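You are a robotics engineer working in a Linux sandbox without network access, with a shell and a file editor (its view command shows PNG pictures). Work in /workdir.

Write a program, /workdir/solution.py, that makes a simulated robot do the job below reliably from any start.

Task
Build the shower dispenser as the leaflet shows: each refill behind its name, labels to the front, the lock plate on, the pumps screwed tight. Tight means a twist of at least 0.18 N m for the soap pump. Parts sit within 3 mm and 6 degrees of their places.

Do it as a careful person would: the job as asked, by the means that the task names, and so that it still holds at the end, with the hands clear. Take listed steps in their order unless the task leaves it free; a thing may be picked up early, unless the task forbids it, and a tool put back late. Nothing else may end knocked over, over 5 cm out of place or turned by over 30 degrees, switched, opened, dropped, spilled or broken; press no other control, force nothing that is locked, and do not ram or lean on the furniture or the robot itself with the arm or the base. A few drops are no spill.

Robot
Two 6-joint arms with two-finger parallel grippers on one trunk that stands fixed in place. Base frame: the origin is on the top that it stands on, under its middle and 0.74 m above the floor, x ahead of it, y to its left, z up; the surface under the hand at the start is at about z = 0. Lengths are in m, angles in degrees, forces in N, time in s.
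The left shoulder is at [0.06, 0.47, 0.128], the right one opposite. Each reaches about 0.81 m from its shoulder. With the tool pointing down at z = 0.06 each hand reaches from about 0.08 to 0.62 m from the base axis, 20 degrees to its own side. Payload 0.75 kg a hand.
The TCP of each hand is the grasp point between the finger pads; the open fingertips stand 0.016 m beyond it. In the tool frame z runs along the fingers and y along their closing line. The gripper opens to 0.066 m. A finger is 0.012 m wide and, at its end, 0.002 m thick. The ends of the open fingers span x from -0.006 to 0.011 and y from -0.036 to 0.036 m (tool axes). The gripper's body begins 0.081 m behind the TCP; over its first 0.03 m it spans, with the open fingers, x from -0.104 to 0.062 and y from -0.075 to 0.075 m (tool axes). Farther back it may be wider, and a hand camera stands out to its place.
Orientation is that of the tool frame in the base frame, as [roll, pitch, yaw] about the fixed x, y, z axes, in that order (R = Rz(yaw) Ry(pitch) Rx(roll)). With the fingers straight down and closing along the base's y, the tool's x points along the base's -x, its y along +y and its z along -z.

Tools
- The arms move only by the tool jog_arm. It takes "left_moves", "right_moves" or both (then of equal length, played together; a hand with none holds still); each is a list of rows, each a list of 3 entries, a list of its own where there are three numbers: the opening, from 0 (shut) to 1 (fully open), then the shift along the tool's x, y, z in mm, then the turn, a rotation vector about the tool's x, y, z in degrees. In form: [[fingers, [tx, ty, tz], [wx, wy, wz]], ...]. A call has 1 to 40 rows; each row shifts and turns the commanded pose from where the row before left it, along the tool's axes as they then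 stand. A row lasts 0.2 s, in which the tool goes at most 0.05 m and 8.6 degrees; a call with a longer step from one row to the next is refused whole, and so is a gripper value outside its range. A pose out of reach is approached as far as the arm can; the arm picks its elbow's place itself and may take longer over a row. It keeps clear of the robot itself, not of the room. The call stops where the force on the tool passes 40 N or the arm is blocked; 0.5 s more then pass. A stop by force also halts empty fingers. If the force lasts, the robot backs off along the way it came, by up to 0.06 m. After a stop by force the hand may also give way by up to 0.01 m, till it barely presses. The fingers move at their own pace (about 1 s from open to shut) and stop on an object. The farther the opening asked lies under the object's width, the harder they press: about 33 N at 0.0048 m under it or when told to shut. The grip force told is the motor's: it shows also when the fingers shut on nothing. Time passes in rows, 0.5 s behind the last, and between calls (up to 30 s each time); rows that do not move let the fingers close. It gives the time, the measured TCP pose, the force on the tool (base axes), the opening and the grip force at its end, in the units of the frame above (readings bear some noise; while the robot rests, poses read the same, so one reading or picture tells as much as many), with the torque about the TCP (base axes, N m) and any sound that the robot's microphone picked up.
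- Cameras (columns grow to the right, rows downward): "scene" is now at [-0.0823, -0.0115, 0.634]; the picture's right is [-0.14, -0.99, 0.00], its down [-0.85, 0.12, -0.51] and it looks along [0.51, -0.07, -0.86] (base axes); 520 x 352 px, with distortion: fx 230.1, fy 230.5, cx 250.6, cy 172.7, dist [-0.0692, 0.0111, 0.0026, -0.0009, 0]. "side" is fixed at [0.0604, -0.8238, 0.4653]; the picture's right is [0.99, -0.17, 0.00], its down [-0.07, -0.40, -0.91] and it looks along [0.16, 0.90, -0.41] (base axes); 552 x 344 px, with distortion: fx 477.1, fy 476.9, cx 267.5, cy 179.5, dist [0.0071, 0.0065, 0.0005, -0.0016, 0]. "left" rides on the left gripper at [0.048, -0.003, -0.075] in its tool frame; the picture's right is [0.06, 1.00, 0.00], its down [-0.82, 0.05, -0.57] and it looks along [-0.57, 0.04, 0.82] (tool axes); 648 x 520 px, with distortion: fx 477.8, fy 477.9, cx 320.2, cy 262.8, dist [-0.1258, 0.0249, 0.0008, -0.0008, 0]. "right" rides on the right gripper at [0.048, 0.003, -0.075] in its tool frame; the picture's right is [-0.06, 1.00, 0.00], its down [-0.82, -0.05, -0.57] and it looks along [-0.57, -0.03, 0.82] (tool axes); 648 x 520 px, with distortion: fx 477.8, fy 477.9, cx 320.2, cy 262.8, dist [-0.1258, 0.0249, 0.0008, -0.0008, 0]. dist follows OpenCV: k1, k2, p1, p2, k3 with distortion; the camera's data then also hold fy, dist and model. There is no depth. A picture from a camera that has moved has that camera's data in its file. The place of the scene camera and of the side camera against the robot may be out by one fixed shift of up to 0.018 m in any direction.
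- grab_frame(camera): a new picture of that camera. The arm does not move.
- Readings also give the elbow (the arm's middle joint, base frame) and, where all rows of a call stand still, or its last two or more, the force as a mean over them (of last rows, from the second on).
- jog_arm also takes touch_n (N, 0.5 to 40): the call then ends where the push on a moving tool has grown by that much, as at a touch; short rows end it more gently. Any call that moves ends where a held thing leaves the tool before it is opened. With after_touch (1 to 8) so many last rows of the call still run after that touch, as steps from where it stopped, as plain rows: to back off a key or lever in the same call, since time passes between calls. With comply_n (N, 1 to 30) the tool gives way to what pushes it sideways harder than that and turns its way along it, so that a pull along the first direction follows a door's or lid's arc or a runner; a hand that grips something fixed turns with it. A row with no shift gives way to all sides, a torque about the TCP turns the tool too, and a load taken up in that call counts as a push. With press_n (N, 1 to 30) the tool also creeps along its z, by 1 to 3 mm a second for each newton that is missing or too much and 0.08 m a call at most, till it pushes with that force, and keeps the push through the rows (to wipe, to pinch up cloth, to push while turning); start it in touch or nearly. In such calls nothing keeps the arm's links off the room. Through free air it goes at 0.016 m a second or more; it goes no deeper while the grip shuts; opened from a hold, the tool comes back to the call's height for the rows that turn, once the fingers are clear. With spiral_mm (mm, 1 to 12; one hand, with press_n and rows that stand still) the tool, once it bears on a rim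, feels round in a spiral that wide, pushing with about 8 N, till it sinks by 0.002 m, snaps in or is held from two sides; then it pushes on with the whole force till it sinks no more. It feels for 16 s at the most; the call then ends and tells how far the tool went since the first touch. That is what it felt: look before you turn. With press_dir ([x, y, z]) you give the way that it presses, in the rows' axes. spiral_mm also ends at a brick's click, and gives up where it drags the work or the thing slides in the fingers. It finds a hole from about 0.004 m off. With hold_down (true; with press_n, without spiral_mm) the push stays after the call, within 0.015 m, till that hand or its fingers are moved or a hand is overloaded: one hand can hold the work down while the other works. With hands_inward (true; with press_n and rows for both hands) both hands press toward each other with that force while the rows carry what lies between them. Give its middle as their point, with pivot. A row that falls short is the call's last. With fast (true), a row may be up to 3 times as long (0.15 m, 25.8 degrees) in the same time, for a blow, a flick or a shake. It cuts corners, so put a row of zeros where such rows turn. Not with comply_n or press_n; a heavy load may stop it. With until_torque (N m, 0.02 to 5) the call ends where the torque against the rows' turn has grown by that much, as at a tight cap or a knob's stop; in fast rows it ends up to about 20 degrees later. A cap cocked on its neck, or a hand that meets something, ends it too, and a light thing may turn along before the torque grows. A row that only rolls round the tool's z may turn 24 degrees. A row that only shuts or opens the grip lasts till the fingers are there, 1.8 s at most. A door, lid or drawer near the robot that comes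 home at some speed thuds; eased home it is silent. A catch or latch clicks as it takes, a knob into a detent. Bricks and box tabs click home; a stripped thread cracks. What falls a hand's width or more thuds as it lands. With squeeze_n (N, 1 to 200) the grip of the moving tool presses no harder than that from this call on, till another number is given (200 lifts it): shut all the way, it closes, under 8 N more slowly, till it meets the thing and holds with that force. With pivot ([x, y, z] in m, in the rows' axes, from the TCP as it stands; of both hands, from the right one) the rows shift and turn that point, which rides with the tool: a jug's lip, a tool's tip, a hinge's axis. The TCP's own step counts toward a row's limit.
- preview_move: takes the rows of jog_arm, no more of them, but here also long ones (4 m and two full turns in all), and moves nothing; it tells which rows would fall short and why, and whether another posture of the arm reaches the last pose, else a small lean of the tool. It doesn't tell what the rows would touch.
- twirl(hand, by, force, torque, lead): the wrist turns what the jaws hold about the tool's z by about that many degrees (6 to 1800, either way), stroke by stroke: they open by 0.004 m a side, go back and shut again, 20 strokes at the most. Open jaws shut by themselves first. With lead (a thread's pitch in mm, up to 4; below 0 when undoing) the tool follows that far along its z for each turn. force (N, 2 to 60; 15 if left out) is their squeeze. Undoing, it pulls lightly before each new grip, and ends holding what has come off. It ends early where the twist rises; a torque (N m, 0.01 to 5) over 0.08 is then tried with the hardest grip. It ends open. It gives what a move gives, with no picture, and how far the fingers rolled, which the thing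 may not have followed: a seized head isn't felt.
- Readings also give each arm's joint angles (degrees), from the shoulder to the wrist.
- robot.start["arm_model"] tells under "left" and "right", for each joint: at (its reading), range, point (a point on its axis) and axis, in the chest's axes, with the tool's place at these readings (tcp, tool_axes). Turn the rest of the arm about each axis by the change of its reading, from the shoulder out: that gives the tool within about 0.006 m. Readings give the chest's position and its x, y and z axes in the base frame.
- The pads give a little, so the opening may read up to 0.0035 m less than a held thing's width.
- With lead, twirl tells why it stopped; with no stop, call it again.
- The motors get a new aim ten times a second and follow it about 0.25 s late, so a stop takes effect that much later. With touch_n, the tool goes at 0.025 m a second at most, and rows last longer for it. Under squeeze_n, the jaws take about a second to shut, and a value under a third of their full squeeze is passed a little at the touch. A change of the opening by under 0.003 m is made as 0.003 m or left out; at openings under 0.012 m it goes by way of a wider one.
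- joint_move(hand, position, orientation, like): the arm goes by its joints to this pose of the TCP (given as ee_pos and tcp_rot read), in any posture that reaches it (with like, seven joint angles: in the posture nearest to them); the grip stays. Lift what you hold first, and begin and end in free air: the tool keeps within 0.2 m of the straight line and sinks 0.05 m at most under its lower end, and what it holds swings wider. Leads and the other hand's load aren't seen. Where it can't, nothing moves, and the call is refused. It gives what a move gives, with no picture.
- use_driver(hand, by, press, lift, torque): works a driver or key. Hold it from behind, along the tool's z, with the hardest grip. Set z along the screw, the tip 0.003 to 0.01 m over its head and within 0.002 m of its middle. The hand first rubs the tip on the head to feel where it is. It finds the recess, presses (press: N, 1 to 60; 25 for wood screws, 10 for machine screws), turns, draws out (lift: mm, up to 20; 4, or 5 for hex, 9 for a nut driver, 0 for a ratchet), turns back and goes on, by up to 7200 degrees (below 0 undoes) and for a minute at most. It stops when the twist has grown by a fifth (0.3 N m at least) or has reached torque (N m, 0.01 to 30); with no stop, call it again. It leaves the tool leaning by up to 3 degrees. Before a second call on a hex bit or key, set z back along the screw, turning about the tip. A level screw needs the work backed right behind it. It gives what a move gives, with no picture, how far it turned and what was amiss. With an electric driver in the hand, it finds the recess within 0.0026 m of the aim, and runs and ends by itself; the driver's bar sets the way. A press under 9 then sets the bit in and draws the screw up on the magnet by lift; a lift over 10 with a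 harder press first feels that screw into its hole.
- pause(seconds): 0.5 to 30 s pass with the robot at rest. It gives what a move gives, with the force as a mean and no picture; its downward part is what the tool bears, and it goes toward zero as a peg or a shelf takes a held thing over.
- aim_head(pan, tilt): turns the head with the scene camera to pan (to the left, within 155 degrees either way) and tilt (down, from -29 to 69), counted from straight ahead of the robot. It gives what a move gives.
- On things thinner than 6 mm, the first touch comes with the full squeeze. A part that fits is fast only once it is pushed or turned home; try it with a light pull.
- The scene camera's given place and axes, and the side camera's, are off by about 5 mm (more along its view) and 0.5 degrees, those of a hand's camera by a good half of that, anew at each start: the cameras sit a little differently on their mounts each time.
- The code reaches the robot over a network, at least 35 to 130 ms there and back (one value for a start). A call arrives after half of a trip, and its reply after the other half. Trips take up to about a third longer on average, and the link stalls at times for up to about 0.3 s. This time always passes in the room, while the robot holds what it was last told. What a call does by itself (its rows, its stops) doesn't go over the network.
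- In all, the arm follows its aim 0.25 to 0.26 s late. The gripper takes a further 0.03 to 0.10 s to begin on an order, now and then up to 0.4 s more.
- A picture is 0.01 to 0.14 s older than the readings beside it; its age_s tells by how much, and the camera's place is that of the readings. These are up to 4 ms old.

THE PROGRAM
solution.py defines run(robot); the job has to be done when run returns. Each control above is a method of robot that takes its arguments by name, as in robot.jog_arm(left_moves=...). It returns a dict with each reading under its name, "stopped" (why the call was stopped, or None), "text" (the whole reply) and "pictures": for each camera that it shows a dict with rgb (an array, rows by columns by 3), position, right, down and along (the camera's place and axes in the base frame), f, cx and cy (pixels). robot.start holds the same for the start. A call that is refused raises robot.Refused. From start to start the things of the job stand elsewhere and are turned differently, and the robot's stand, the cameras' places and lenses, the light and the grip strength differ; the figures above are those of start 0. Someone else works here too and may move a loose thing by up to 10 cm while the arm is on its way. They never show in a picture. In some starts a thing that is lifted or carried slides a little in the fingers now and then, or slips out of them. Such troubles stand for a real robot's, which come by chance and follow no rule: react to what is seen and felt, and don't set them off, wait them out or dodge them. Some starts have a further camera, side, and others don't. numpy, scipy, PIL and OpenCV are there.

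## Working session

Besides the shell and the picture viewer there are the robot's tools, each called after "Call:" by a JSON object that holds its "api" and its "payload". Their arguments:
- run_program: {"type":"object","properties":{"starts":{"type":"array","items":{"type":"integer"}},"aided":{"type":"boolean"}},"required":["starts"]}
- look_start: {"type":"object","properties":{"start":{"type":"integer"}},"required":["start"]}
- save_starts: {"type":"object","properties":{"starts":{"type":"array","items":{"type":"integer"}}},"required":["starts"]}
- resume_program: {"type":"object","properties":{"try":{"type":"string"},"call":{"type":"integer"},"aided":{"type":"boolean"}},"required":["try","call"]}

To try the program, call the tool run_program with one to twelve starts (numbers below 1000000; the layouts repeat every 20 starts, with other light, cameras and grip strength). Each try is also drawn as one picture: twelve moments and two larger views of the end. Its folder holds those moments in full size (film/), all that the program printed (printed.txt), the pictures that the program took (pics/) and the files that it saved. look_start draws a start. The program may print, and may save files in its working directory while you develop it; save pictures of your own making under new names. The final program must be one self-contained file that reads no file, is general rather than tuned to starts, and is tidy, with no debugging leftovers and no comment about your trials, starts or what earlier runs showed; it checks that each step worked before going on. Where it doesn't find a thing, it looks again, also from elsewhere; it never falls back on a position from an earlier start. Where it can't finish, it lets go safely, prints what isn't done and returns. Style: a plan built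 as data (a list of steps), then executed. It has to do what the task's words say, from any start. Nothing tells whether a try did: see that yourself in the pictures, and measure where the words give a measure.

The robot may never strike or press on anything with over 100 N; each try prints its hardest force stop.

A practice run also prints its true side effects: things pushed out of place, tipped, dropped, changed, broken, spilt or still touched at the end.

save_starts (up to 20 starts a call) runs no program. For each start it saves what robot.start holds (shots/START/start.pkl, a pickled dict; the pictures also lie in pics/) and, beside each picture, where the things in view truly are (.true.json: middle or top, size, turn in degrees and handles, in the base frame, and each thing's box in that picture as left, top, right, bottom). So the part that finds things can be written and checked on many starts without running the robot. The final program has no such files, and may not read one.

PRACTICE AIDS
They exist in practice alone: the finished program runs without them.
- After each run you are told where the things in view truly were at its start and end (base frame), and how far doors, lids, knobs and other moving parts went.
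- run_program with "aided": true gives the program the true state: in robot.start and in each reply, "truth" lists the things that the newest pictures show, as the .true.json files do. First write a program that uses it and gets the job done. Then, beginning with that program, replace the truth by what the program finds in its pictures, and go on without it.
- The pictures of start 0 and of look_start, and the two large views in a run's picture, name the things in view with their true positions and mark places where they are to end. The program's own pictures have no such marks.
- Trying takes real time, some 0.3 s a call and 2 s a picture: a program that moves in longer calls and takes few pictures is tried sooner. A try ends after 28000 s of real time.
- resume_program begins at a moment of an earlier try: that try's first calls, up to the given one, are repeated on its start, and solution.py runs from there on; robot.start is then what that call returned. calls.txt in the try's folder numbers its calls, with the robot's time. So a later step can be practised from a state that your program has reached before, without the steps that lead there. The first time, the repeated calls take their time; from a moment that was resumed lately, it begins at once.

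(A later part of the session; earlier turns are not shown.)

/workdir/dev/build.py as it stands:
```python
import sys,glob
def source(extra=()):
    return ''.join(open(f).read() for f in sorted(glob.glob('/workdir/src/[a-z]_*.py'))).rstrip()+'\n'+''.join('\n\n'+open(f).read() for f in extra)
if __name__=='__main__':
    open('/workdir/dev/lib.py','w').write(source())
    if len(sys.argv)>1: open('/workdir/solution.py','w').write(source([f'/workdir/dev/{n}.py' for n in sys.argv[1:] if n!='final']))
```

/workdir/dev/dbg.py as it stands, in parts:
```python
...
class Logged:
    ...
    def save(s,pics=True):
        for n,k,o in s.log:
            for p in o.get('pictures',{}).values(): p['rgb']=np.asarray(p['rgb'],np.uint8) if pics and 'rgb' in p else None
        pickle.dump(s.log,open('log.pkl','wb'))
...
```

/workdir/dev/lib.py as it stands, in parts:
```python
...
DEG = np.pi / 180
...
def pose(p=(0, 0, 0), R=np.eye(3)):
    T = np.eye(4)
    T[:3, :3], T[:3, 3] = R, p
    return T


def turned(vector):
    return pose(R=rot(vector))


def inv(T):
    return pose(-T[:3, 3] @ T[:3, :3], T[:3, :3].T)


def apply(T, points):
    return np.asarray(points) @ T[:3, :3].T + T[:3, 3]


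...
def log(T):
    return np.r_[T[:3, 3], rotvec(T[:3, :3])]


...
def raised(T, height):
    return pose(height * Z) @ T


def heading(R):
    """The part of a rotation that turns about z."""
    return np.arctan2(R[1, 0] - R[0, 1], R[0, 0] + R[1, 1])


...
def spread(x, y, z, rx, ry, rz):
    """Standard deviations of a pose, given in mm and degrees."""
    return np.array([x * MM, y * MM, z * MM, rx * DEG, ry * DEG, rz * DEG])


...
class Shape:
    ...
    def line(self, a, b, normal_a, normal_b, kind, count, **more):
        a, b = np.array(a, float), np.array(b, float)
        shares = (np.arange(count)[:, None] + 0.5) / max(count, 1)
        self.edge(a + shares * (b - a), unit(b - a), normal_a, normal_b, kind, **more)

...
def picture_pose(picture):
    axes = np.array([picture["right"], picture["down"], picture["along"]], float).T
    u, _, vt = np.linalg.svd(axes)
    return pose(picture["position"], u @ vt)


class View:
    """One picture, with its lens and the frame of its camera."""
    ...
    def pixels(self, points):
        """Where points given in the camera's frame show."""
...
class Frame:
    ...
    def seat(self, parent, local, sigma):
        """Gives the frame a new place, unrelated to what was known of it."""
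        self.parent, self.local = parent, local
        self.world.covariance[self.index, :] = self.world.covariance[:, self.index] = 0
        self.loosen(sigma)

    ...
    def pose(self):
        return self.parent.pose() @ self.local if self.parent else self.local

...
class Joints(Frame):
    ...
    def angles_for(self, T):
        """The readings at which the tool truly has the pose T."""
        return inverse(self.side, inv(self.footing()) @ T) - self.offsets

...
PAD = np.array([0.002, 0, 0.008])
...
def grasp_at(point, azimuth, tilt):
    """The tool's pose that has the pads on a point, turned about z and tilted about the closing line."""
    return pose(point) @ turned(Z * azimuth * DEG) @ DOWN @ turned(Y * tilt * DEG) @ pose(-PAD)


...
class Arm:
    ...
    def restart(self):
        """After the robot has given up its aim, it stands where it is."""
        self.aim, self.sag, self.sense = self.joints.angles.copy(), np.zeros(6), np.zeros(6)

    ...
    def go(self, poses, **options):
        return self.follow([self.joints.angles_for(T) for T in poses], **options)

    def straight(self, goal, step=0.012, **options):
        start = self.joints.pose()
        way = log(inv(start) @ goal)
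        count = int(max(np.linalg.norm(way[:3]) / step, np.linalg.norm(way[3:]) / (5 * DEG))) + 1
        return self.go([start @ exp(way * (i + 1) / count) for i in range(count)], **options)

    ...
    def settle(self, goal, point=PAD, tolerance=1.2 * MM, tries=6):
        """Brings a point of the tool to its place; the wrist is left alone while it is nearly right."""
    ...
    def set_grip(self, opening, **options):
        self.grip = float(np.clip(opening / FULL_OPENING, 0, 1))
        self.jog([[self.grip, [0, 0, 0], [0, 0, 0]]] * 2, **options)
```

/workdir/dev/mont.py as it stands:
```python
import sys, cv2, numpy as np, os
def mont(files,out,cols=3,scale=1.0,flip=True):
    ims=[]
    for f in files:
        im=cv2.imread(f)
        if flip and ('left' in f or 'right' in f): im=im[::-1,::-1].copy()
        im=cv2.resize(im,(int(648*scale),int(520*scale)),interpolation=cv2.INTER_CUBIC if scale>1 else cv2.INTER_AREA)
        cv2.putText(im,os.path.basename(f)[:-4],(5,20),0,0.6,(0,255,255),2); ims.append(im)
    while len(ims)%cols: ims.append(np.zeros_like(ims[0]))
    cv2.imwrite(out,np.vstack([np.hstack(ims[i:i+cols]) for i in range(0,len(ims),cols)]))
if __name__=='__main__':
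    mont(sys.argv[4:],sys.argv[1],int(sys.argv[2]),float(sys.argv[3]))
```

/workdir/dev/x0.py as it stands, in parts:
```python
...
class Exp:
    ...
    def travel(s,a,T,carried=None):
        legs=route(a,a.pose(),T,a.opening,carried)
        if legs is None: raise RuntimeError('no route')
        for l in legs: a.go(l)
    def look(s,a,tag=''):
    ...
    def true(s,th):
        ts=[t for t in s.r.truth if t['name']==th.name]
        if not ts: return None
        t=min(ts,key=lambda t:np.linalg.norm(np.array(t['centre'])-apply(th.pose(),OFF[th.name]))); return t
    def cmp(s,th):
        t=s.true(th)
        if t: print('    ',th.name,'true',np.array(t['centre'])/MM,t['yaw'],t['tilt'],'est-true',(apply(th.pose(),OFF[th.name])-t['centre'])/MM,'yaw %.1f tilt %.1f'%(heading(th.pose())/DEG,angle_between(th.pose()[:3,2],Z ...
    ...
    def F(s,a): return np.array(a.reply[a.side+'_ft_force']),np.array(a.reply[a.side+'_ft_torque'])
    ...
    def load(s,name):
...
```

Call:
{"api": "run_program", "payload": {"starts": [100,101,102,103,104,105,106,107,108,109], "aided": true}}

```text
start 100: the program ran to its end; ended at 13 s after 11 calls; force stops 0; side effects: none; picture: runs/013_start100/film.png
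truly, at the start (base frame, m): dispenser holder middle [0.342, -0.083, 0.07], turned 81.0 degrees; shampoo refill middle [0.343, 0.152, 0.06], turned 67.0 degrees; conditioner refill middle [0.23, 0.263, 0.06], turned 62.0 degrees; body wash refill middle [0.16, 0.169, 0.06], turned -78.0 degrees; lock plate middle [0.171, -0.106, 0.019], turned -107.0 degrees; soap pump middle [0.144, -0.335, 0.07], turned -9.0 degrees; soap pump middle [0.207, -0.346, 0.07], turned -9.0 degrees; soap pump middle [0.273, -0.356, 0.07], turned -9.0 degrees; pump stand middle [0.21, -0.338, 0.037], turned -99.0 degrees; plate rest middle [0.171, -0.106, 0.008], turned -107.0 degrees; leaflet middle [0.539, -0.061, 0.133], turned -87.0 degrees
truly, at the end (base frame, m): dispenser holder middle [0.342, -0.083, 0.07], turned 81.0 degrees; shampoo refill middle [0.343, 0.152, 0.06], turned 67.0 degrees; conditioner refill middle [0.23, 0.263, 0.06], turned 62.0 degrees; body wash refill middle [0.16, 0.169, 0.06], turned -78.0 degrees; lock plate middle [0.171, -0.106, 0.019], turned -107.0 degrees; soap pump middle [0.144, -0.335, 0.07], turned -9.0 degrees; soap pump middle [0.207, -0.346, 0.07], turned -9.0 degrees; soap pump middle [0.273, -0.356, 0.07], turned -9.0 degrees; pump stand middle [0.21, -0.338, 0.037], turned -99.0 degrees; plate rest middle [0.171, -0.106, 0.008], turned -107.0 degrees
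  # 1 jog_arm STOP stopped in row 15 (left hand): the arm was blocked (upper arm on something outside); the commanded pose is now the measured one
Traceback (most recent call last):
  File "solution.py", line 1023, in run
    s.travel(a,T); a.view()
    ~~~~~~~~^^^^^
  File "solution.py", line 918, in travel
    if legs is None: raise RuntimeError('no route')
                     ^^^^^^^^^^^^^^^^^^^^^^^^^^^^^^
RuntimeError: no route

start 101: the program ran to its end; ended at 13 s after 11 calls; force stops 0; side effects: none; picture: runs/013_start101/film.png
truly, at the start (base frame, m): dispenser holder middle [0.397, -0.069, 0.07], turned 105.0 degrees; shampoo refill middle [0.389, 0.162, 0.06], turned -103.0 degrees; conditioner refill middle [0.324, 0.255, 0.06], turned -127.0 degrees; body wash refill middle [0.208, 0.122, 0.06], turned -76.0 degrees; lock plate middle [0.24, -0.097, 0.019], turned -82.0 degrees; soap pump middle [0.172, -0.327, 0.07], turned -11.0 degrees; soap pump middle [0.235, -0.339, 0.07], turned -11.0 degrees; soap pump middle [0.3, -0.351, 0.07], turned -11.0 degrees; plate rest middle [0.24, -0.097, 0.008], turned -82.0 degrees; pump stand middle [0.237, -0.331, 0.037], turned -101.0 degrees; leaflet middle [0.638, 0.036, 0.133], turned -95.0 degrees
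truly, at the end (base frame, m): dispenser holder middle [0.397, -0.069, 0.07], turned 105.0 degrees; shampoo refill middle [0.389, 0.162, 0.06], turned -103.0 degrees; conditioner refill middle [0.324, 0.255, 0.06], turned -127.0 degrees; body wash refill middle [0.208, 0.122, 0.06], turned -76.0 degrees; lock plate middle [0.24, -0.097, 0.019], turned -82.0 degrees; soap pump middle [0.172, -0.327, 0.07], turned -11.0 degrees; soap pump middle [0.235, -0.339, 0.07], turned -11.0 degrees; soap pump middle [0.3, -0.351, 0.07], turned -11.0 degrees; pump stand middle [0.237, -0.331, 0.037], turned -101.0 degrees; plate rest middle [0.24, -0.097, 0.008], turned -82.0 degrees
  # 1 jog_arm STOP stopped in row 14 (left hand): the arm was blocked (upper arm on something outside); the commanded pose is now the measured one
Traceback (most recent call last):
  File "solution.py", line 1023, in run
    s.travel(a,T); a.view()
    ~~~~~~~~^^^^^
  File "solution.py", line 918, in travel
    if legs is None: raise RuntimeError('no route')
                     ^^^^^^^^^^^^^^^^^^^^^^^^^^^^^^
RuntimeError: no route

start 102: the program ran to its end; ended at 14 s after 11 calls; force stops 0; side effects: none; picture: runs/013_start102/film.png
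truly, at the start (base frame, m): dispenser holder middle [0.294, -0.037, 0.07], turned -69.0 degrees; shampoo refill middle [0.355, 0.219, 0.06], turned -98.0 degrees; conditioner refill middle [0.247, 0.323, 0.06], turned 10.0 degrees; body wash refill middle [0.218, 0.175, 0.06], turned 180.0 degrees; lock plate middle [0.132, -0.034, 0.019], turned -96.0 degrees; soap pump middle [0.16, -0.262, 0.07], turned -11.0 degrees; soap pump middle [0.223, -0.275, 0.07], turned -12.0 degrees; soap pump middle [0.288, -0.288, 0.07], turned -12.0 degrees; leaflet middle [0.532, 0.057, 0.133], turned -89.0 degrees; pump stand middle [0.226, -0.267, 0.037], turned -102.0 degrees; plate rest middle [0.132, -0.034, 0.008], turned -96.0 degrees
truly, at the end (base frame, m): dispenser holder middle [0.294, -0.037, 0.07], turned -69.0 degrees; shampoo refill middle [0.355, 0.219, 0.06], turned -98.0 degrees; conditioner refill middle [0.247, 0.323, 0.06], turned 10.0 degrees; body wash refill middle [0.218, 0.175, 0.06], turned 180.0 degrees; lock plate middle [0.132, -0.034, 0.019], turned -96.0 degrees; soap pump middle [0.16, -0.262, 0.07], turned -11.0 degrees; soap pump middle [0.223, -0.275, 0.07], turned -12.0 degrees; soap pump middle [0.288, -0.288, 0.07], turned -12.0 degrees; pump stand middle [0.226, -0.267, 0.037], turned -102.0 degrees; leaflet middle [0.532, 0.057, 0.133], turned -89.0 degrees; plate rest middle [0.132, -0.034, 0.008], turned -96.0 degrees
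Traceback (most recent call last):
  File "solution.py", line 1023, in run
    s.travel(a,T); a.view()
    ~~~~~~~~^^^^^
  File "solution.py", line 918, in travel
    if legs is None: raise RuntimeError('no route')
                     ^^^^^^^^^^^^^^^^^^^^^^^^^^^^^^
RuntimeError: no route

start 103: the program ran to its end; ended at 13 s after 11 calls; force stops 0; side effects: none; picture: runs/013_start103/film.png
truly, at the start (base frame, m): dispenser holder middle [0.385, -0.108, 0.07], turned -85.0 degrees; shampoo refill middle [0.338, 0.151, 0.06], turned 82.0 degrees; conditioner refill middle [0.24, 0.338, 0.06], turned 25.0 degrees; body wash refill middle [0.249, 0.128, 0.06], turned -58.0 degrees; lock plate middle [0.198, -0.072, 0.019], turned -62.0 degrees; soap pump middle [0.191, -0.347, 0.07], turned 7.0 degrees; soap pump middle [0.255, -0.34, 0.07], turned 7.0 degrees; soap pump middle [0.32, -0.332, 0.07], turned 7.0 degrees; pump stand middle [0.255, -0.331, 0.037], turned -83.0 degrees; plate rest middle [0.198, -0.072, 0.008], turned -62.0 degrees; leaflet middle [0.573, -0.097, 0.133], turned -84.0 degrees
truly, at the end (base frame, m): dispenser holder middle [0.385, -0.108, 0.07], turned -85.0 degrees; shampoo refill middle [0.338, 0.151, 0.06], turned 82.0 degrees; conditioner refill middle [0.24, 0.338, 0.06], turned 25.0 degrees; body wash refill middle [0.249, 0.128, 0.06], turned -58.0 degrees; lock plate middle [0.198, -0.072, 0.019], turned -62.0 degrees; soap pump middle [0.191, -0.347, 0.07], turned 7.0 degrees; soap pump middle [0.255, -0.34, 0.07], turned 7.0 degrees; soap pump middle [0.32, -0.332, 0.07], turned 7.0 degrees; pump stand middle [0.255, -0.331, 0.037], turned -83.0 degrees; plate rest middle [0.198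, -0.072, 0.008], turned -62.0 degrees
  # 1 jog_arm STOP stopped in row 13 (left hand): the arm was blocked (upper arm on something outside); the commanded pose is now the measured one
Traceback (most recent call last):
  File "solution.py", line 1023, in run
    s.travel(a,T); a.view()
    ~~~~~~~~^^^^^
  File "solution.py", line 918, in travel
    if legs is None: raise RuntimeError('no route')
                     ^^^^^^^^^^^^^^^^^^^^^^^^^^^^^^
RuntimeError: no route

start 104: the program ran to its end; ended at 14 s after 11 calls; force stops 0; side effects: none; picture: runs/013_start104/film.png
truly, at the start (base frame, m): dispenser holder middle [0.379, -0.005, 0.07], turned -104.0 degrees; shampoo refill middle [0.449, 0.248, 0.06], turned -105.0 degrees; conditioner refill middle [0.432, 0.339, 0.06], turned -106.0 degrees; body wash refill middle [0.242, 0.259, 0.06], turned 20.0 degrees; lock plate middle [0.194, 0.021, 0.019], turned -97.0 degrees; soap pump middle [0.246, -0.251, 0.07], turned -14.0 degrees; soap pump middle [0.309, -0.266, 0.07], turned -14.0 degrees; soap pump middle [0.373, -0.282, 0.07], turned -14.0 degrees; pump stand middle [0.311, -0.258, 0.037], turned -104.0 degrees; plate rest middle [0.194, 0.021, 0.008], turned -97.0 degrees; leaflet middle [0.613, 0.157, 0.133], turned -86.0 degrees
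truly, at the end (base frame, m): dispenser holder middle [0.379, -0.005, 0.07], turned -104.0 degrees; shampoo refill middle [0.449, 0.248, 0.06], turned -105.0 degrees; conditioner refill middle [0.432, 0.339, 0.06], turned -106.0 degrees; body wash refill middle [0.242, 0.259, 0.06], turned 20.0 degrees; lock plate middle [0.194, 0.021, 0.019], turned -97.0 degrees; soap pump middle [0.246, -0.251, 0.07], turned -14.0 degrees; soap pump middle [0.309, -0.266, 0.07], turned -14.0 degrees; soap pump middle [0.373, -0.282, 0.07], turned -14.0 degrees; pump stand middle [0.311, -0.258, 0.037], turned -104.0 degrees; plate rest middle [0.194, 0.021, 0.008], turned -97.0 degrees; leaflet middle [0.613, 0.157, 0.133], turned -86.0 degrees
Traceback (most recent call last):
  File "solution.py", line 1023, in run
    s.travel(a,T); a.view()
    ~~~~~~~~^^^^^
  File "solution.py", line 918, in travel
    if legs is None: raise RuntimeError('no route')
                     ^^^^^^^^^^^^^^^^^^^^^^^^^^^^^^
RuntimeError: no route

start 105: the program ran to its end; ended at 14 s after 11 calls; force stops 0; side effects: none; picture: runs/013_start105/film.png
truly, at the start (base frame, m): dispenser holder middle [0.24, 0.003, 0.07], turned 72.0 degrees; shampoo refill middle [0.216, 0.25, 0.06], turned 0.0 degrees; conditioner refill middle [0.215, 0.331, 0.06], turned -75.0 degrees; body wash refill middle [0.014, 0.17, 0.06], turned -100.0 degrees; lock plate middle [0.101, 0.018, 0.019], turned -93.0 degrees; soap pump middle [0.08, -0.233, 0.07], turned 6.0 degrees; soap pump middle [0.143, -0.226, 0.07], turned 6.0 degrees; soap pump middle [0.209, -0.219, 0.07], turned 6.0 degrees; leaflet middle [0.467, 0.048, 0.133], turned -93.0 degrees; pump stand middle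 [0.143, -0.218, 0.037], turned -84.0 degrees; plate rest middle [0.101, 0.018, 0.008], turned -93.0 degrees
truly, at the end (base frame, m): dispenser holder middle [0.24, 0.003, 0.07], turned 72.0 degrees; shampoo refill middle [0.216, 0.25, 0.06], turned 0.0 degrees; conditioner refill middle [0.215, 0.331, 0.06], turned -75.0 degrees; body wash refill middle [0.014, 0.17, 0.06], turned -100.0 degrees; lock plate middle [0.101, 0.018, 0.019], turned -93.0 degrees; soap pump middle [0.08, -0.233, 0.07], turned 6.0 degrees; soap pump middle [0.143, -0.226, 0.07], turned 6.0 degrees; soap pump middle [0.209, -0.219, 0.07], turned 6.0 degrees; pump stand middle [0.143, -0.218, 0.037], turned -84.0 degrees; leaflet middle [0.467, 0.048, 0.133], turned -93.0 degrees; plate rest middle [0.101, 0.018, 0.008], turned -93.0 degrees
Traceback (most recent call last):
  File "solution.py", line 1023, in run
    s.travel(a,T); a.view()
    ~~~~~~~~^^^^^
  File "solution.py", line 918, in travel
    if legs is None: raise RuntimeError('no route')
                     ^^^^^^^^^^^^^^^^^^^^^^^^^^^^^^
RuntimeError: no route

start 106: the program ran to its end; ended at 13 s after 11 calls; force stops 0; side effects: none; picture: runs/013_start106/film.png
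truly, at the start (base frame, m): dispenser holder middle [0.351, -0.079, 0.07], turned -96.0 degrees; shampoo refill middle [0.407, 0.167, 0.06], turned 2.0 degrees; conditioner refill middle [0.371, 0.271, 0.06], turned -75.0 degrees; body wash refill middle [0.27, 0.185, 0.06], turned -120.0 degrees; lock plate middle [0.234, -0.015, 0.019], turned -83.0 degrees; soap pump middle [0.281, -0.345, 0.07], turned 5.0 degrees; soap pump middle [0.345, -0.339, 0.07], turned 5.0 degrees; soap pump middle [0.411, -0.333, 0.07], turned 5.0 degrees; pump stand middle [0.345, -0.331, 0.037], turned -85.0 degrees; plate rest middle [0.234, -0.015, 0.008], turned -83.0 degrees; leaflet middle [0.622, -0.108, 0.133], turned -94.0 degrees
truly, at the end (base frame, m): dispenser holder middle [0.351, -0.079, 0.07], turned -96.0 degrees; shampoo refill middle [0.407, 0.167, 0.06], turned 2.0 degrees; conditioner refill middle [0.371, 0.271, 0.06], turned -75.0 degrees; body wash refill middle [0.27, 0.185, 0.06], turned -120.0 degrees; lock plate middle [0.234, -0.015, 0.019], turned -83.0 degrees; soap pump middle [0.281, -0.345, 0.07], turned 5.0 degrees; soap pump middle [0.345, -0.339, 0.07], turned 5.0 degrees; soap pump middle [0.411, -0.333, 0.07], turned 5.0 degrees; pump stand middle [0.345, -0.331, 0.037], turned -85.0 degrees; plate rest middle [0.234, -0.015, 0.008], turned -83.0 degrees
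  # 1 jog_arm STOP stopped in row 14 (left hand): the arm was blocked (upper arm on something outside); the commanded pose is now the measured one
Traceback (most recent call last):
  File "solution.py", line 1023, in run
    s.travel(a,T); a.view()
    ~~~~~~~~^^^^^
  File "solution.py", line 918, in travel
    if legs is None: raise RuntimeError('no route')
                     ^^^^^^^^^^^^^^^^^^^^^^^^^^^^^^
RuntimeError: no route

start 107: the program ran to its end; ended at 14 s after 11 calls; force stops 0; side effects: none; picture: runs/013_start107/film.png
truly, at the start (base frame, m): dispenser holder middle [0.363, 0.008, 0.07], turned 103.0 degrees; shampoo refill middle [0.468, 0.232, 0.06], turned 163.0 degrees; conditioner refill middle [0.355, 0.343, 0.06], turned -75.0 degrees; body wash refill middle [0.236, 0.243, 0.06], turned -117.0 degrees; lock plate middle [0.23, -0.005, 0.019], turned -85.0 degrees; soap pump middle [0.299, -0.301, 0.07], turned 0.0 degrees; soap pump middle [0.364, -0.301, 0.07], turned 0.0 degrees; soap pump middle [0.43, -0.302, 0.07], turned 0.0 degrees; plate rest middle [0.23, -0.005, 0.008], turned -85.0 degrees; pump stand middle [0.364, -0.293, 0.037], turned -90.0 degrees; leaflet middle [0.625, -0.045, 0.133], turned -87.0 degrees
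truly, at the end (base frame, m): dispenser holder middle [0.363, 0.008, 0.07], turned 103.0 degrees; shampoo refill middle [0.468, 0.232, 0.06], turned 163.0 degrees; conditioner refill middle [0.355, 0.343, 0.06], turned -75.0 degrees; body wash refill middle [0.236, 0.243, 0.06], turned -117.0 degrees; lock plate middle [0.23, -0.005, 0.019], turned -85.0 degrees; soap pump middle [0.299, -0.301, 0.07], turned 0.0 degrees; soap pump middle [0.364, -0.301, 0.07], turned 0.0 degrees; soap pump middle [0.43, -0.302, 0.07], turned 0.0 degrees; pump stand middle [0.364, -0.293, 0.037], turned -90.0 degrees; plate rest middle [0.23, -0.005, 0.008], turned -85.0 degrees
Traceback (most recent call last):
  File "solution.py", line 1023, in run
    s.travel(a,T); a.view()
    ~~~~~~~~^^^^^
  File "solution.py", line 918, in travel
    if legs is None: raise RuntimeError('no route')
                     ^^^^^^^^^^^^^^^^^^^^^^^^^^^^^^
RuntimeError: no route

start 108: the program ran to its end; ended at 14 s after 11 calls; force stops 0; side effects: none; picture: runs/013_start108/film.png
truly, at the start (base frame, m): dispenser holder middle [0.374, 0.03, 0.07], turned -95.0 degrees; shampoo refill middle [0.382, 0.249, 0.06], turned -89.0 degrees; conditioner refill middle [0.386, 0.406, 0.06], turned -32.0 degrees; body wash refill middle [0.296, 0.297, 0.06], turned 154.0 degrees; lock plate middle [0.215, 0.103, 0.019], turned -76.0 degrees; soap pump middle [0.323, -0.236, 0.07], turned -3.0 degrees; soap pump middle [0.387, -0.239, 0.07], turned -3.0 degrees; soap pump middle [0.453, -0.243, 0.07], turned -3.0 degrees; pump stand middle [0.388, -0.231, 0.037], turned -93.0 degrees; leaflet middle [0.599, 0.159, 0.133], turned -80.0 degrees; plate rest middle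 [0.215, 0.103, 0.008], turned -76.0 degrees
truly, at the end (base frame, m): dispenser holder middle [0.374, 0.03, 0.07], turned -95.0 degrees; shampoo refill middle [0.382, 0.249, 0.06], turned -89.0 degrees; conditioner refill middle [0.386, 0.406, 0.06], turned -32.0 degrees; body wash refill middle [0.296, 0.297, 0.06], turned 154.0 degrees; lock plate middle [0.215, 0.103, 0.019], turned -76.0 degrees; soap pump middle [0.323, -0.236, 0.07], turned -3.0 degrees; soap pump middle [0.387, -0.239, 0.07], turned -3.0 degrees; soap pump middle [0.453, -0.243, 0.07], turned -3.0 degrees; plate rest middle [0.215, 0.103, 0.008], turned -76.0 degrees; pump stand middle [0.388, -0.231, 0.037], turned -93.0 degrees; leaflet middle [0.599, 0.159, 0.133], turned -80.0 degrees
Traceback (most recent call last):
  File "solution.py", line 1023, in run
    s.travel(a,T); a.view()
    ~~~~~~~~^^^^^
  File "solution.py", line 918, in travel
    if legs is None: raise RuntimeError('no route')
                     ^^^^^^^^^^^^^^^^^^^^^^^^^^^^^^
RuntimeError: no route

start 109: the program ran to its end; ended at 14 s after 11 calls; force stops 0; side effects: none; picture: runs/013_start109/film.png
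truly, at the start (base frame, m): dispenser holder middle [0.32, 0.032, 0.07], turned 83.0 degrees; shampoo refill middle [0.406, 0.222, 0.06], turned 94.0 degrees; conditioner refill middle [0.354, 0.33, 0.06], turned -119.0 degrees; body wash refill middle [0.296, 0.237, 0.06], turned -70.0 degrees; lock plate middle [0.14, 0.061, 0.019], turned -79.0 degrees; soap pump middle [0.158, -0.247, 0.07], turned 2.0 degrees; soap pump middle [0.222, -0.245, 0.07], turned 2.0 degrees; soap pump middle [0.288, -0.243, 0.07], turned 2.0 degrees; pump stand middle [0.222, -0.237, 0.037], turned -88.0 degrees; leaflet middle [0.59, 0.115, 0.133], turned -85.0 degrees; plate rest middle [0.14, 0.061, 0.008], turned -79.0 degrees
truly, at the end (base frame, m): dispenser holder middle [0.32, 0.032, 0.07], turned 83.0 degrees; shampoo refill middle [0.406, 0.222, 0.06], turned 94.0 degrees; conditioner refill middle [0.354, 0.33, 0.06], turned -119.0 degrees; body wash refill middle [0.296, 0.237, 0.06], turned -70.0 degrees; lock plate middle [0.14, 0.061, 0.019], turned -79.0 degrees; soap pump middle [0.158, -0.247, 0.07], turned 2.0 degrees; soap pump middle [0.222, -0.245, 0.07], turned 2.0 degrees; soap pump middle [0.288, -0.243, 0.07], turned 2.0 degrees; pump stand middle [0.222, -0.237, 0.037], turned -88.0 degrees; plate rest middle [0.14, 0.061, 0.008], turned -79.0 degrees; leaflet middle [0.59, 0.115, 0.133], turned -85.0 degrees
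Traceback (most recent call last):
  File "solution.py", line 1023, in run
    s.travel(a,T); a.view()
    ~~~~~~~~^^^^^
  File "solution.py", line 918, in travel
    if legs is None: raise RuntimeError('no route')
                     ^^^^^^^^^^^^^^^^^^^^^^^^^^^^^^
RuntimeError: no route
```

View /workdir/runs/013_start100/film.png

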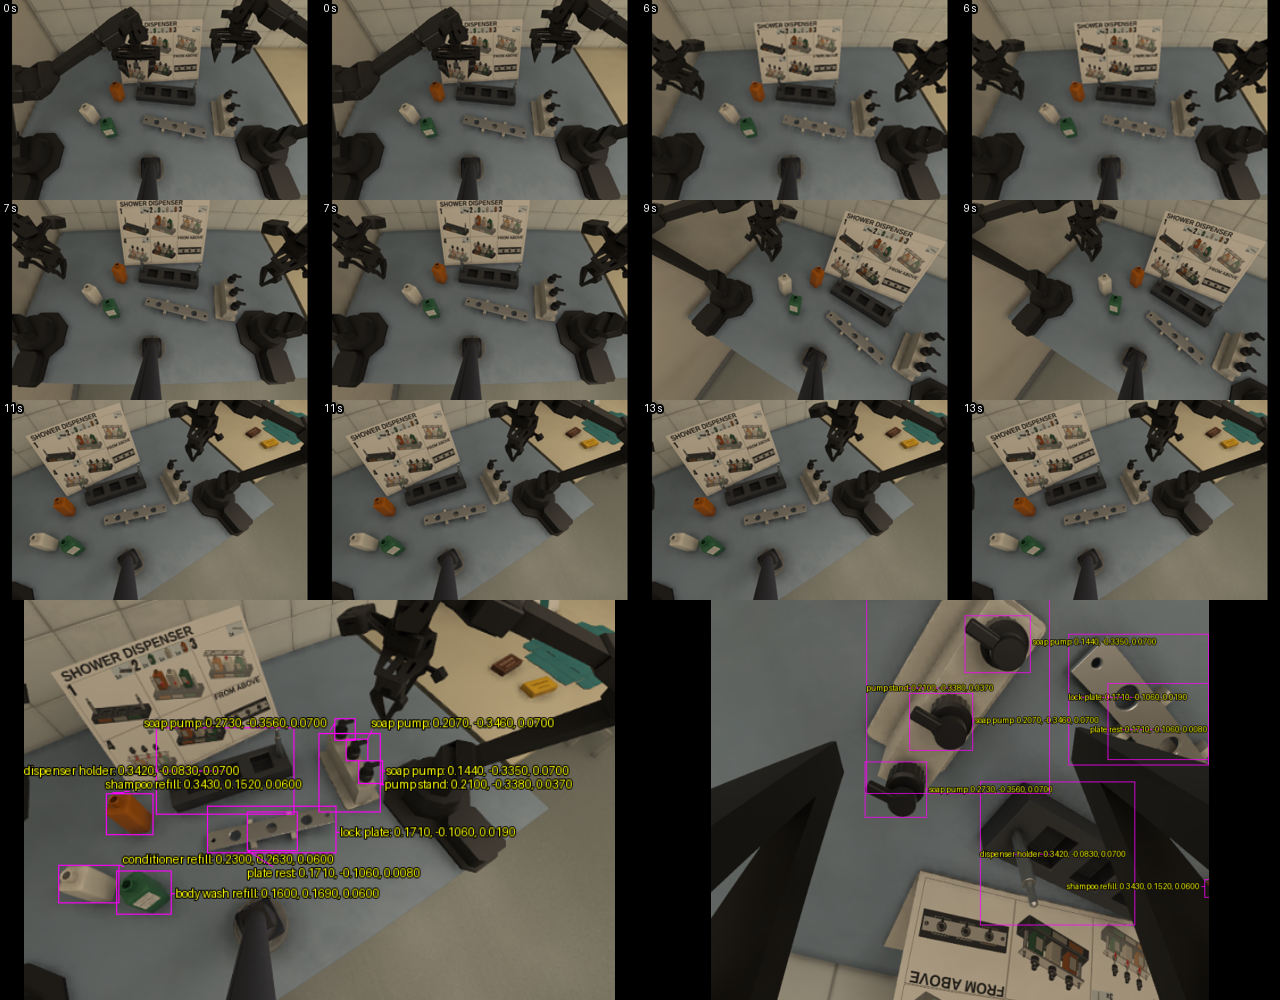

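```bash
cd /workdir && ls runs/013_start100/pics | head -20; python dev/mont.py tmp/m.png 4 0.6 $(for i in 100 101 102 103 104 105 106 107; do ls runs/013_start$i/pics/*scene.png | sed -n 3p; done); python - <<'EOF'
import pickle
for s in (100,101,102,103,106):
    L=pickle.load(open(f'/workdir/runs/013_start{s}/log.pkl','rb'))
    for n,k,o in L[:2]: print(s,n,o['left_joint angles'],o['left_elbow'],o['left_ee_pos'],o['left_ft_force'])
EOF
```

```text
000_left.json
000_left.png
000_right.json
000_right.png
000_scene.json
000_scene.png
000_side.json
000_side.png
005_scene.json
005_scene.png
007_scene.json
007_scene.png
009_scene.json
009_scene.png
010_left.json
010_left.png
012_left.json
012_left.png
100 start [62.7, 32.5, 0.0, 41.4, 0.0, 107.4, 62.3] [0.157, 0.2819, 0.3489] [0.2869, 0.0302, 0.2326] [0.3, 0.8, -0.1]
100 jog_arm [50.2, -25.9, 0.0, 109.3, 0.2, 97.3, 25.8] [0.01, 0.5291, 0.4241] [0.1992, 0.3021, 0.2586] [-1.2, 3.5, -4.0]
101 start [55.3, 37.3, 0.0, 33.0, 0.1, 111.1, 54.8] [0.191, 0.2819, 0.331] [0.3487, 0.0537, 0.2323] [-0.3, 0.4, 0.3]
101 jog_arm [49.7, -24.7, 0.0, 108.2, -0.4, 97.1, 26.2] [0.0139, 0.5243, 0.426] [0.2065, 0.2995, 0.2595] [-1.5, 1.1, -4.6]
102 start [52.1, 18.1, 0.0, 64.6, 0.1, 98.7, 51.8] [0.152, 0.352, 0.3949] [0.3313, 0.1205, 0.2329] [0.5, -0.3, -1.0]
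102 jog_arm [47.6, -40.1, 0.0, 115.7, -0.1, 103.3, 17.9] [-0.039, 0.579, 0.396] [0.1593, 0.3617, 0.2705] [0.7, -4.1, 3.6]
103 start [53.4, 24.9, 0.0, 54.1, 0.0, 102.4, 53.0] [0.1672, 0.325, 0.375] [0.3402, 0.0929, 0.233] [-0.1, 0.1, 0.1]
103 jog_arm [49.1, -25.4, 0.0, 109.0, -0.1, 96.6, 26.3] [0.011, 0.5271, 0.4251] [0.206, 0.3018, 0.2582] [0.0, 1.4, -2.6]
106 start [54.3, 30.1, 0.0, 45.5, 0.1, 105.8, 53.9] [0.1781, 0.3061, 0.358] [0.3445, 0.0737, 0.2325] [0.4, -1.8, 1.0]
106 jog_arm [48.9, -26.7, 0.0, 109.7, -0.4, 97.6, 24.7] [0.0061, 0.5309, 0.4229] [0.2017, 0.3096, 0.2595] [0.3, 2.1, -2.8]
```

View /workdir/tmp/m.png

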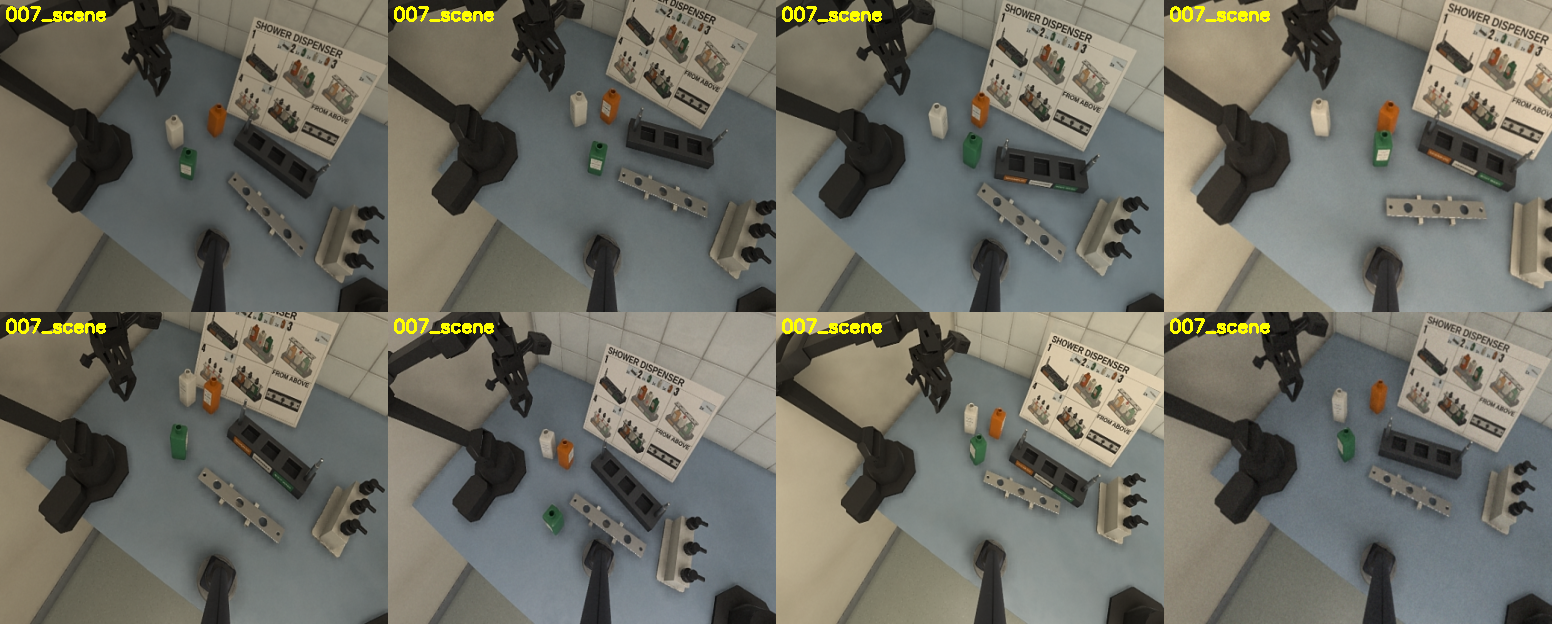

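```bash
cd /workdir && cat > dev/ortho.py <<'EOF'
import sys,pickle,glob; sys.path.insert(0,'/workdir/dev')
from lib import *
def ortho(p,z=0,res=.004,xr=(-.3,1.0),yr=(-.8,.8)):
    v=View(p,None); T=inv(picture_pose(p))
    xs=np.arange(xr[1],xr[0],-res); ys=np.arange(yr[1],yr[0],-res)
    P=np.stack([*np.meshgrid(xs,ys,indexing='ij'),np.full((len(xs),len(ys)),z)],-1)
    px=v.pixels(apply(T,P)).astype(np.float32)
    return cv2.remap(np.asarray(p['rgb'],np.uint8),px,None,cv2.INTER_LINEAR)
if __name__=='__main__':
    ims=[]
    for s in range(100,110):
        L=pickle.load(open(f'/workdir/runs/013_start{s}/log.pkl','rb'))
        ps=[o['pictures']['scene'] for n,k,o in L if n=='grab_frame' and 'scene' in o['pictures']]
        a,b,c=[ortho(p) for p in ps]
        im=np.where(a.any(-1,keepdims=True),a,np.maximum(b,c))[...,::-1].copy()
        for y in (.55,-.55): cv2.line(im,(int((.8-y)/.004),0),(int((.8-y)/.004),400),(0,0,255),1)
        for x in (0,.5,.6,.7): cv2.line(im,(0,int((1-x)/.004)),(400,int((1-x)/.004)),(0,255,255),1)
        ims.append(im)
    ims+= [np.zeros_like(im)]*2
    cv2.imwrite('/workdir/tmp/m.png',np.vstack([np.hstack(ims[i:i+4]) for i in (0,4,8)]))
EOF
python dev/ortho.py; python dev/mont.py tmp/m2.png 3 0.8 $(ls shots/*/pics/*side.png | head -6)
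```

```text
(no output)
```

View /workdir/tmp/m.png

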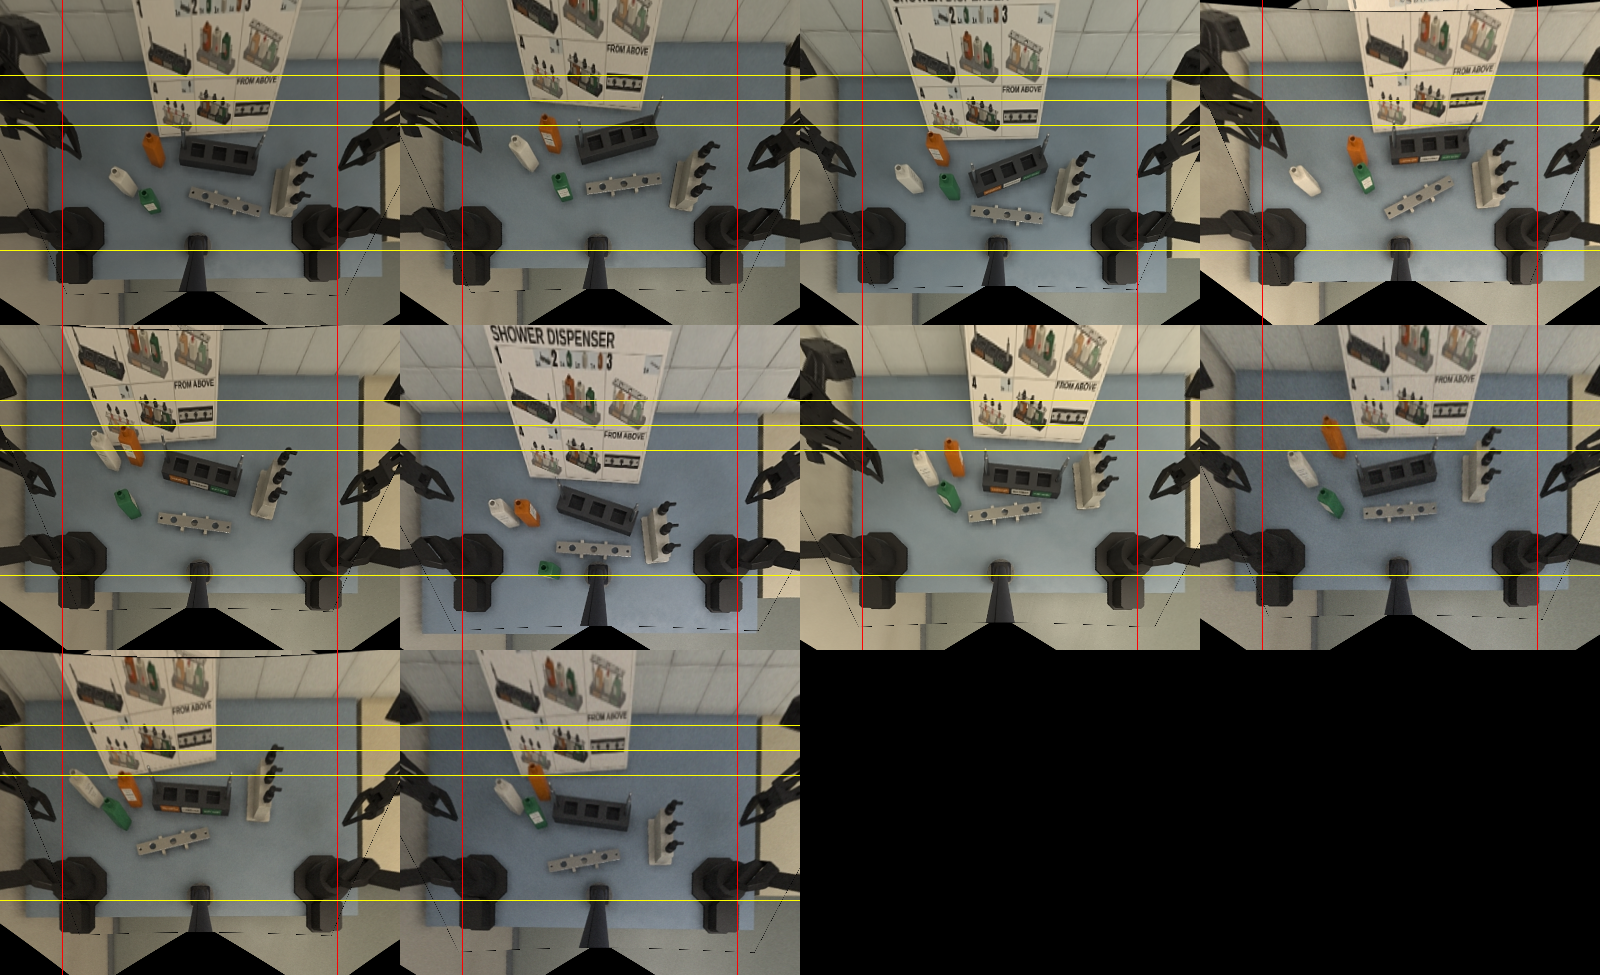

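View /workdir/tmp/m2.png

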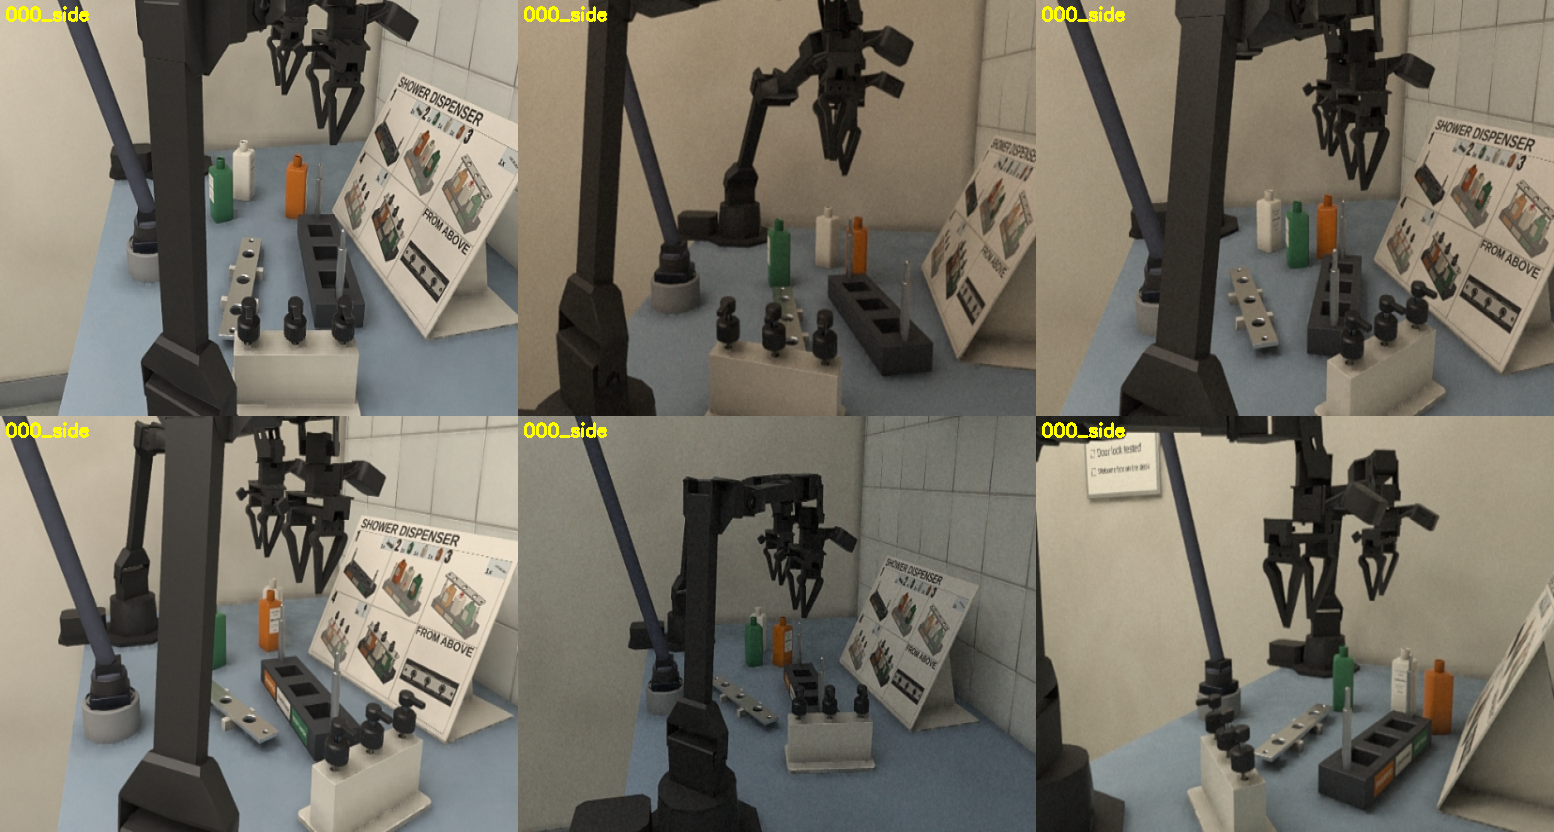

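```bash
cd /workdir && cat > dev/e11.py <<'EOF'
def run(robot):
    s=Exp(robot)
    try:
        s.load('/workdir/runs/012_start5/c.pkl'); R=a=s.A['right']; H=s.T['holder']; th=s.pumps[1]
        s.T['plate'].located=False
        def goal(az): return pose(th.pose()[:3,3])@turned(Z*heading(th.pose()))@grasp_at(.087*Z,az,0)
        for stroke,by in enumerate((-130,-130,180,180,180,150,60,60,60,60)):
            az=min((90,270),key=lambda az:np.sign(by)*a.joints.angles_for(goal(az))[5])
            a.set_grip(.05); s.travel(a,raised(goal(az),.045))
            a.straight(goal(az)); a.settle(goal(az))
            a.set_grip(0,squeeze_n=200)
            rel=inv(a.pose())@th.pose()
            P=a.joints.pose(); c=apply(P,PAD); n=int(abs(by)/(7 if abs(by)>60 else 3))+1
            ps=[pose(c-Z*.003*by*(i+1)/n/360*(by>0))@turned(-Z*DEG*by*(i+1)/n)@pose(-c)@P for i in range(n)]
            ok=a.go(ps,free=False,until_torque=.3)
            s.r.grab_frame(camera='right'); t=s.true(th)
            print('S',stroke,by,'q6 %.1f'%(a.joints.angles[5]/DEG),a.opening,s.F(a)[1],t and (t['centre'],t['yaw'],t['tilt']),[ u['yaw'] for u in s.r.truth if u['name'] in('dispenser holder','conditioner refill')])
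            th.seat(None,a.pose()@rel,spread(2,2,3,2,2,10))
            a.set_grip(.05); a.restart(); s.look(a,'open'); s.cmp(th)
            a.straight(raised(a.pose(),.045))
            if not ok: break
        s.look(a,'end'); s.cmp(th)
    except Exception: traceback.print_exc(file=__import__('sys').stdout)
    finally: s.r.save(False)
EOF
python dev/build.py dbg x0 e11
```

```text
(no output)
```

Call:
{"api": "resume_program", "payload": {"try": "012_start5", "call": 199, "aided": true}}

```text
start 5: the program ran to its end; ended at 304 s after 13 calls; force stops 0; side effects: none; picture: runs/014_start5/film.png
truly, at the start (base frame, m): dispenser holder middle [0.24, 0.003, 0.07], turned 72.0 degrees; shampoo refill middle [0.216, 0.25, 0.06], turned 0.0 degrees; conditioner refill middle [0.215, 0.331, 0.06], turned -75.0 degrees; body wash refill middle [0.014, 0.17, 0.06], turned -100.0 degrees; lock plate middle [0.101, 0.018, 0.019], turned -93.0 degrees; soap pump middle [0.08, -0.233, 0.07], turned 6.0 degrees; soap pump middle [0.143, -0.226, 0.07], turned 6.0 degrees; soap pump middle [0.209, -0.219, 0.07], turned 6.0 degrees; leaflet middle [0.467, 0.048, 0.133], turned -93.0 degrees; pump stand middle [0.143, -0.218, 0.037], turned -84.0 degrees; plate rest middle [0.101, 0.018, 0.008], turned -93.0 degrees
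truly, at the end (base frame, m): dispenser holder middle [0.24, 0.004, 0.07], turned 72.0 degrees; shampoo refill middle [0.215, -0.072, 0.074], turned 72.0 degrees; conditioner refill middle [0.24, 0.004, 0.074], turned 73.0 degrees; body wash refill middle [0.265, 0.08, 0.074], turned 72.0 degrees; lock plate middle [0.086, 0.034, 0.019], turned -100.0 degrees; soap pump middle [0.079, -0.234, 0.07], turned 6.0 degrees; soap pump middle [0.241, 0.011, 0.11], turned 180.0 degrees; soap pump middle [0.209, -0.219, 0.07], turned 6.0 degrees; plate rest middle [0.099, 0.018, 0.008], turned -95.0 degrees; leaflet middle [0.467, 0.048, 0.133], turned -93.0 degrees; pump stand middle [0.143, -0.218, 0.037], turned -84.0 degrees
  # 8 jog_arm STOP stopped in row 5 (right hand): the torque grew by the amount asked; the commanded pose is now the measured one
S 0 -130 q6 140.5 0.0292 [-0.09 -0.02  0.07] ([0.241, 0.011, 0.111], 179.0, 0) [72.0, 73.0]
#11 look right open conditi 41 0.85 3 | dispens 37 0.63 2 | soap pu 83 0.60 3 | shampoo 35 0.85 1 | pump st 30 0.43 0!
     soap pump true [241.  11. 110.] 180.0 0 est-true [-0.71  0.39  1.21] yaw 179.7 tilt 0.1
#13 look right end dispens 53 0.63 1 | conditi 42 0.89 3 | soap pu 67 0.88 2 | soap pu 88 0.58 3 | shampoo 49 0.83 0 | pump st 35 0.59 0
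     soap pump true [241.  11. 110.] 180.0 0 est-true [-0.44  0.16  0.78] yaw 179.6 tilt 0.0
```

```bash
cd /workdir && grep -v "look" runs/014_start5/printed.txt | cut -c1-160 | head -60
```

```text
  # 8 jog_arm STOP stopped in row 5 (right hand): the torque grew by the amount asked; the commanded pose is now the measured one
S 0 -130 q6 140.5 0.0292 [-0.09 -0.02  0.07] ([0.241, 0.011, 0.111], 179.0, 0) [72.0, 73.0]
     soap pump true [241.  11. 110.] 180.0 0 est-true [-0.71  0.39  1.21] yaw 179.7 tilt 0.1
     soap pump true [241.  11. 110.] 180.0 0 est-true [-0.44  0.16  0.78] yaw 179.6 tilt 0.0
```

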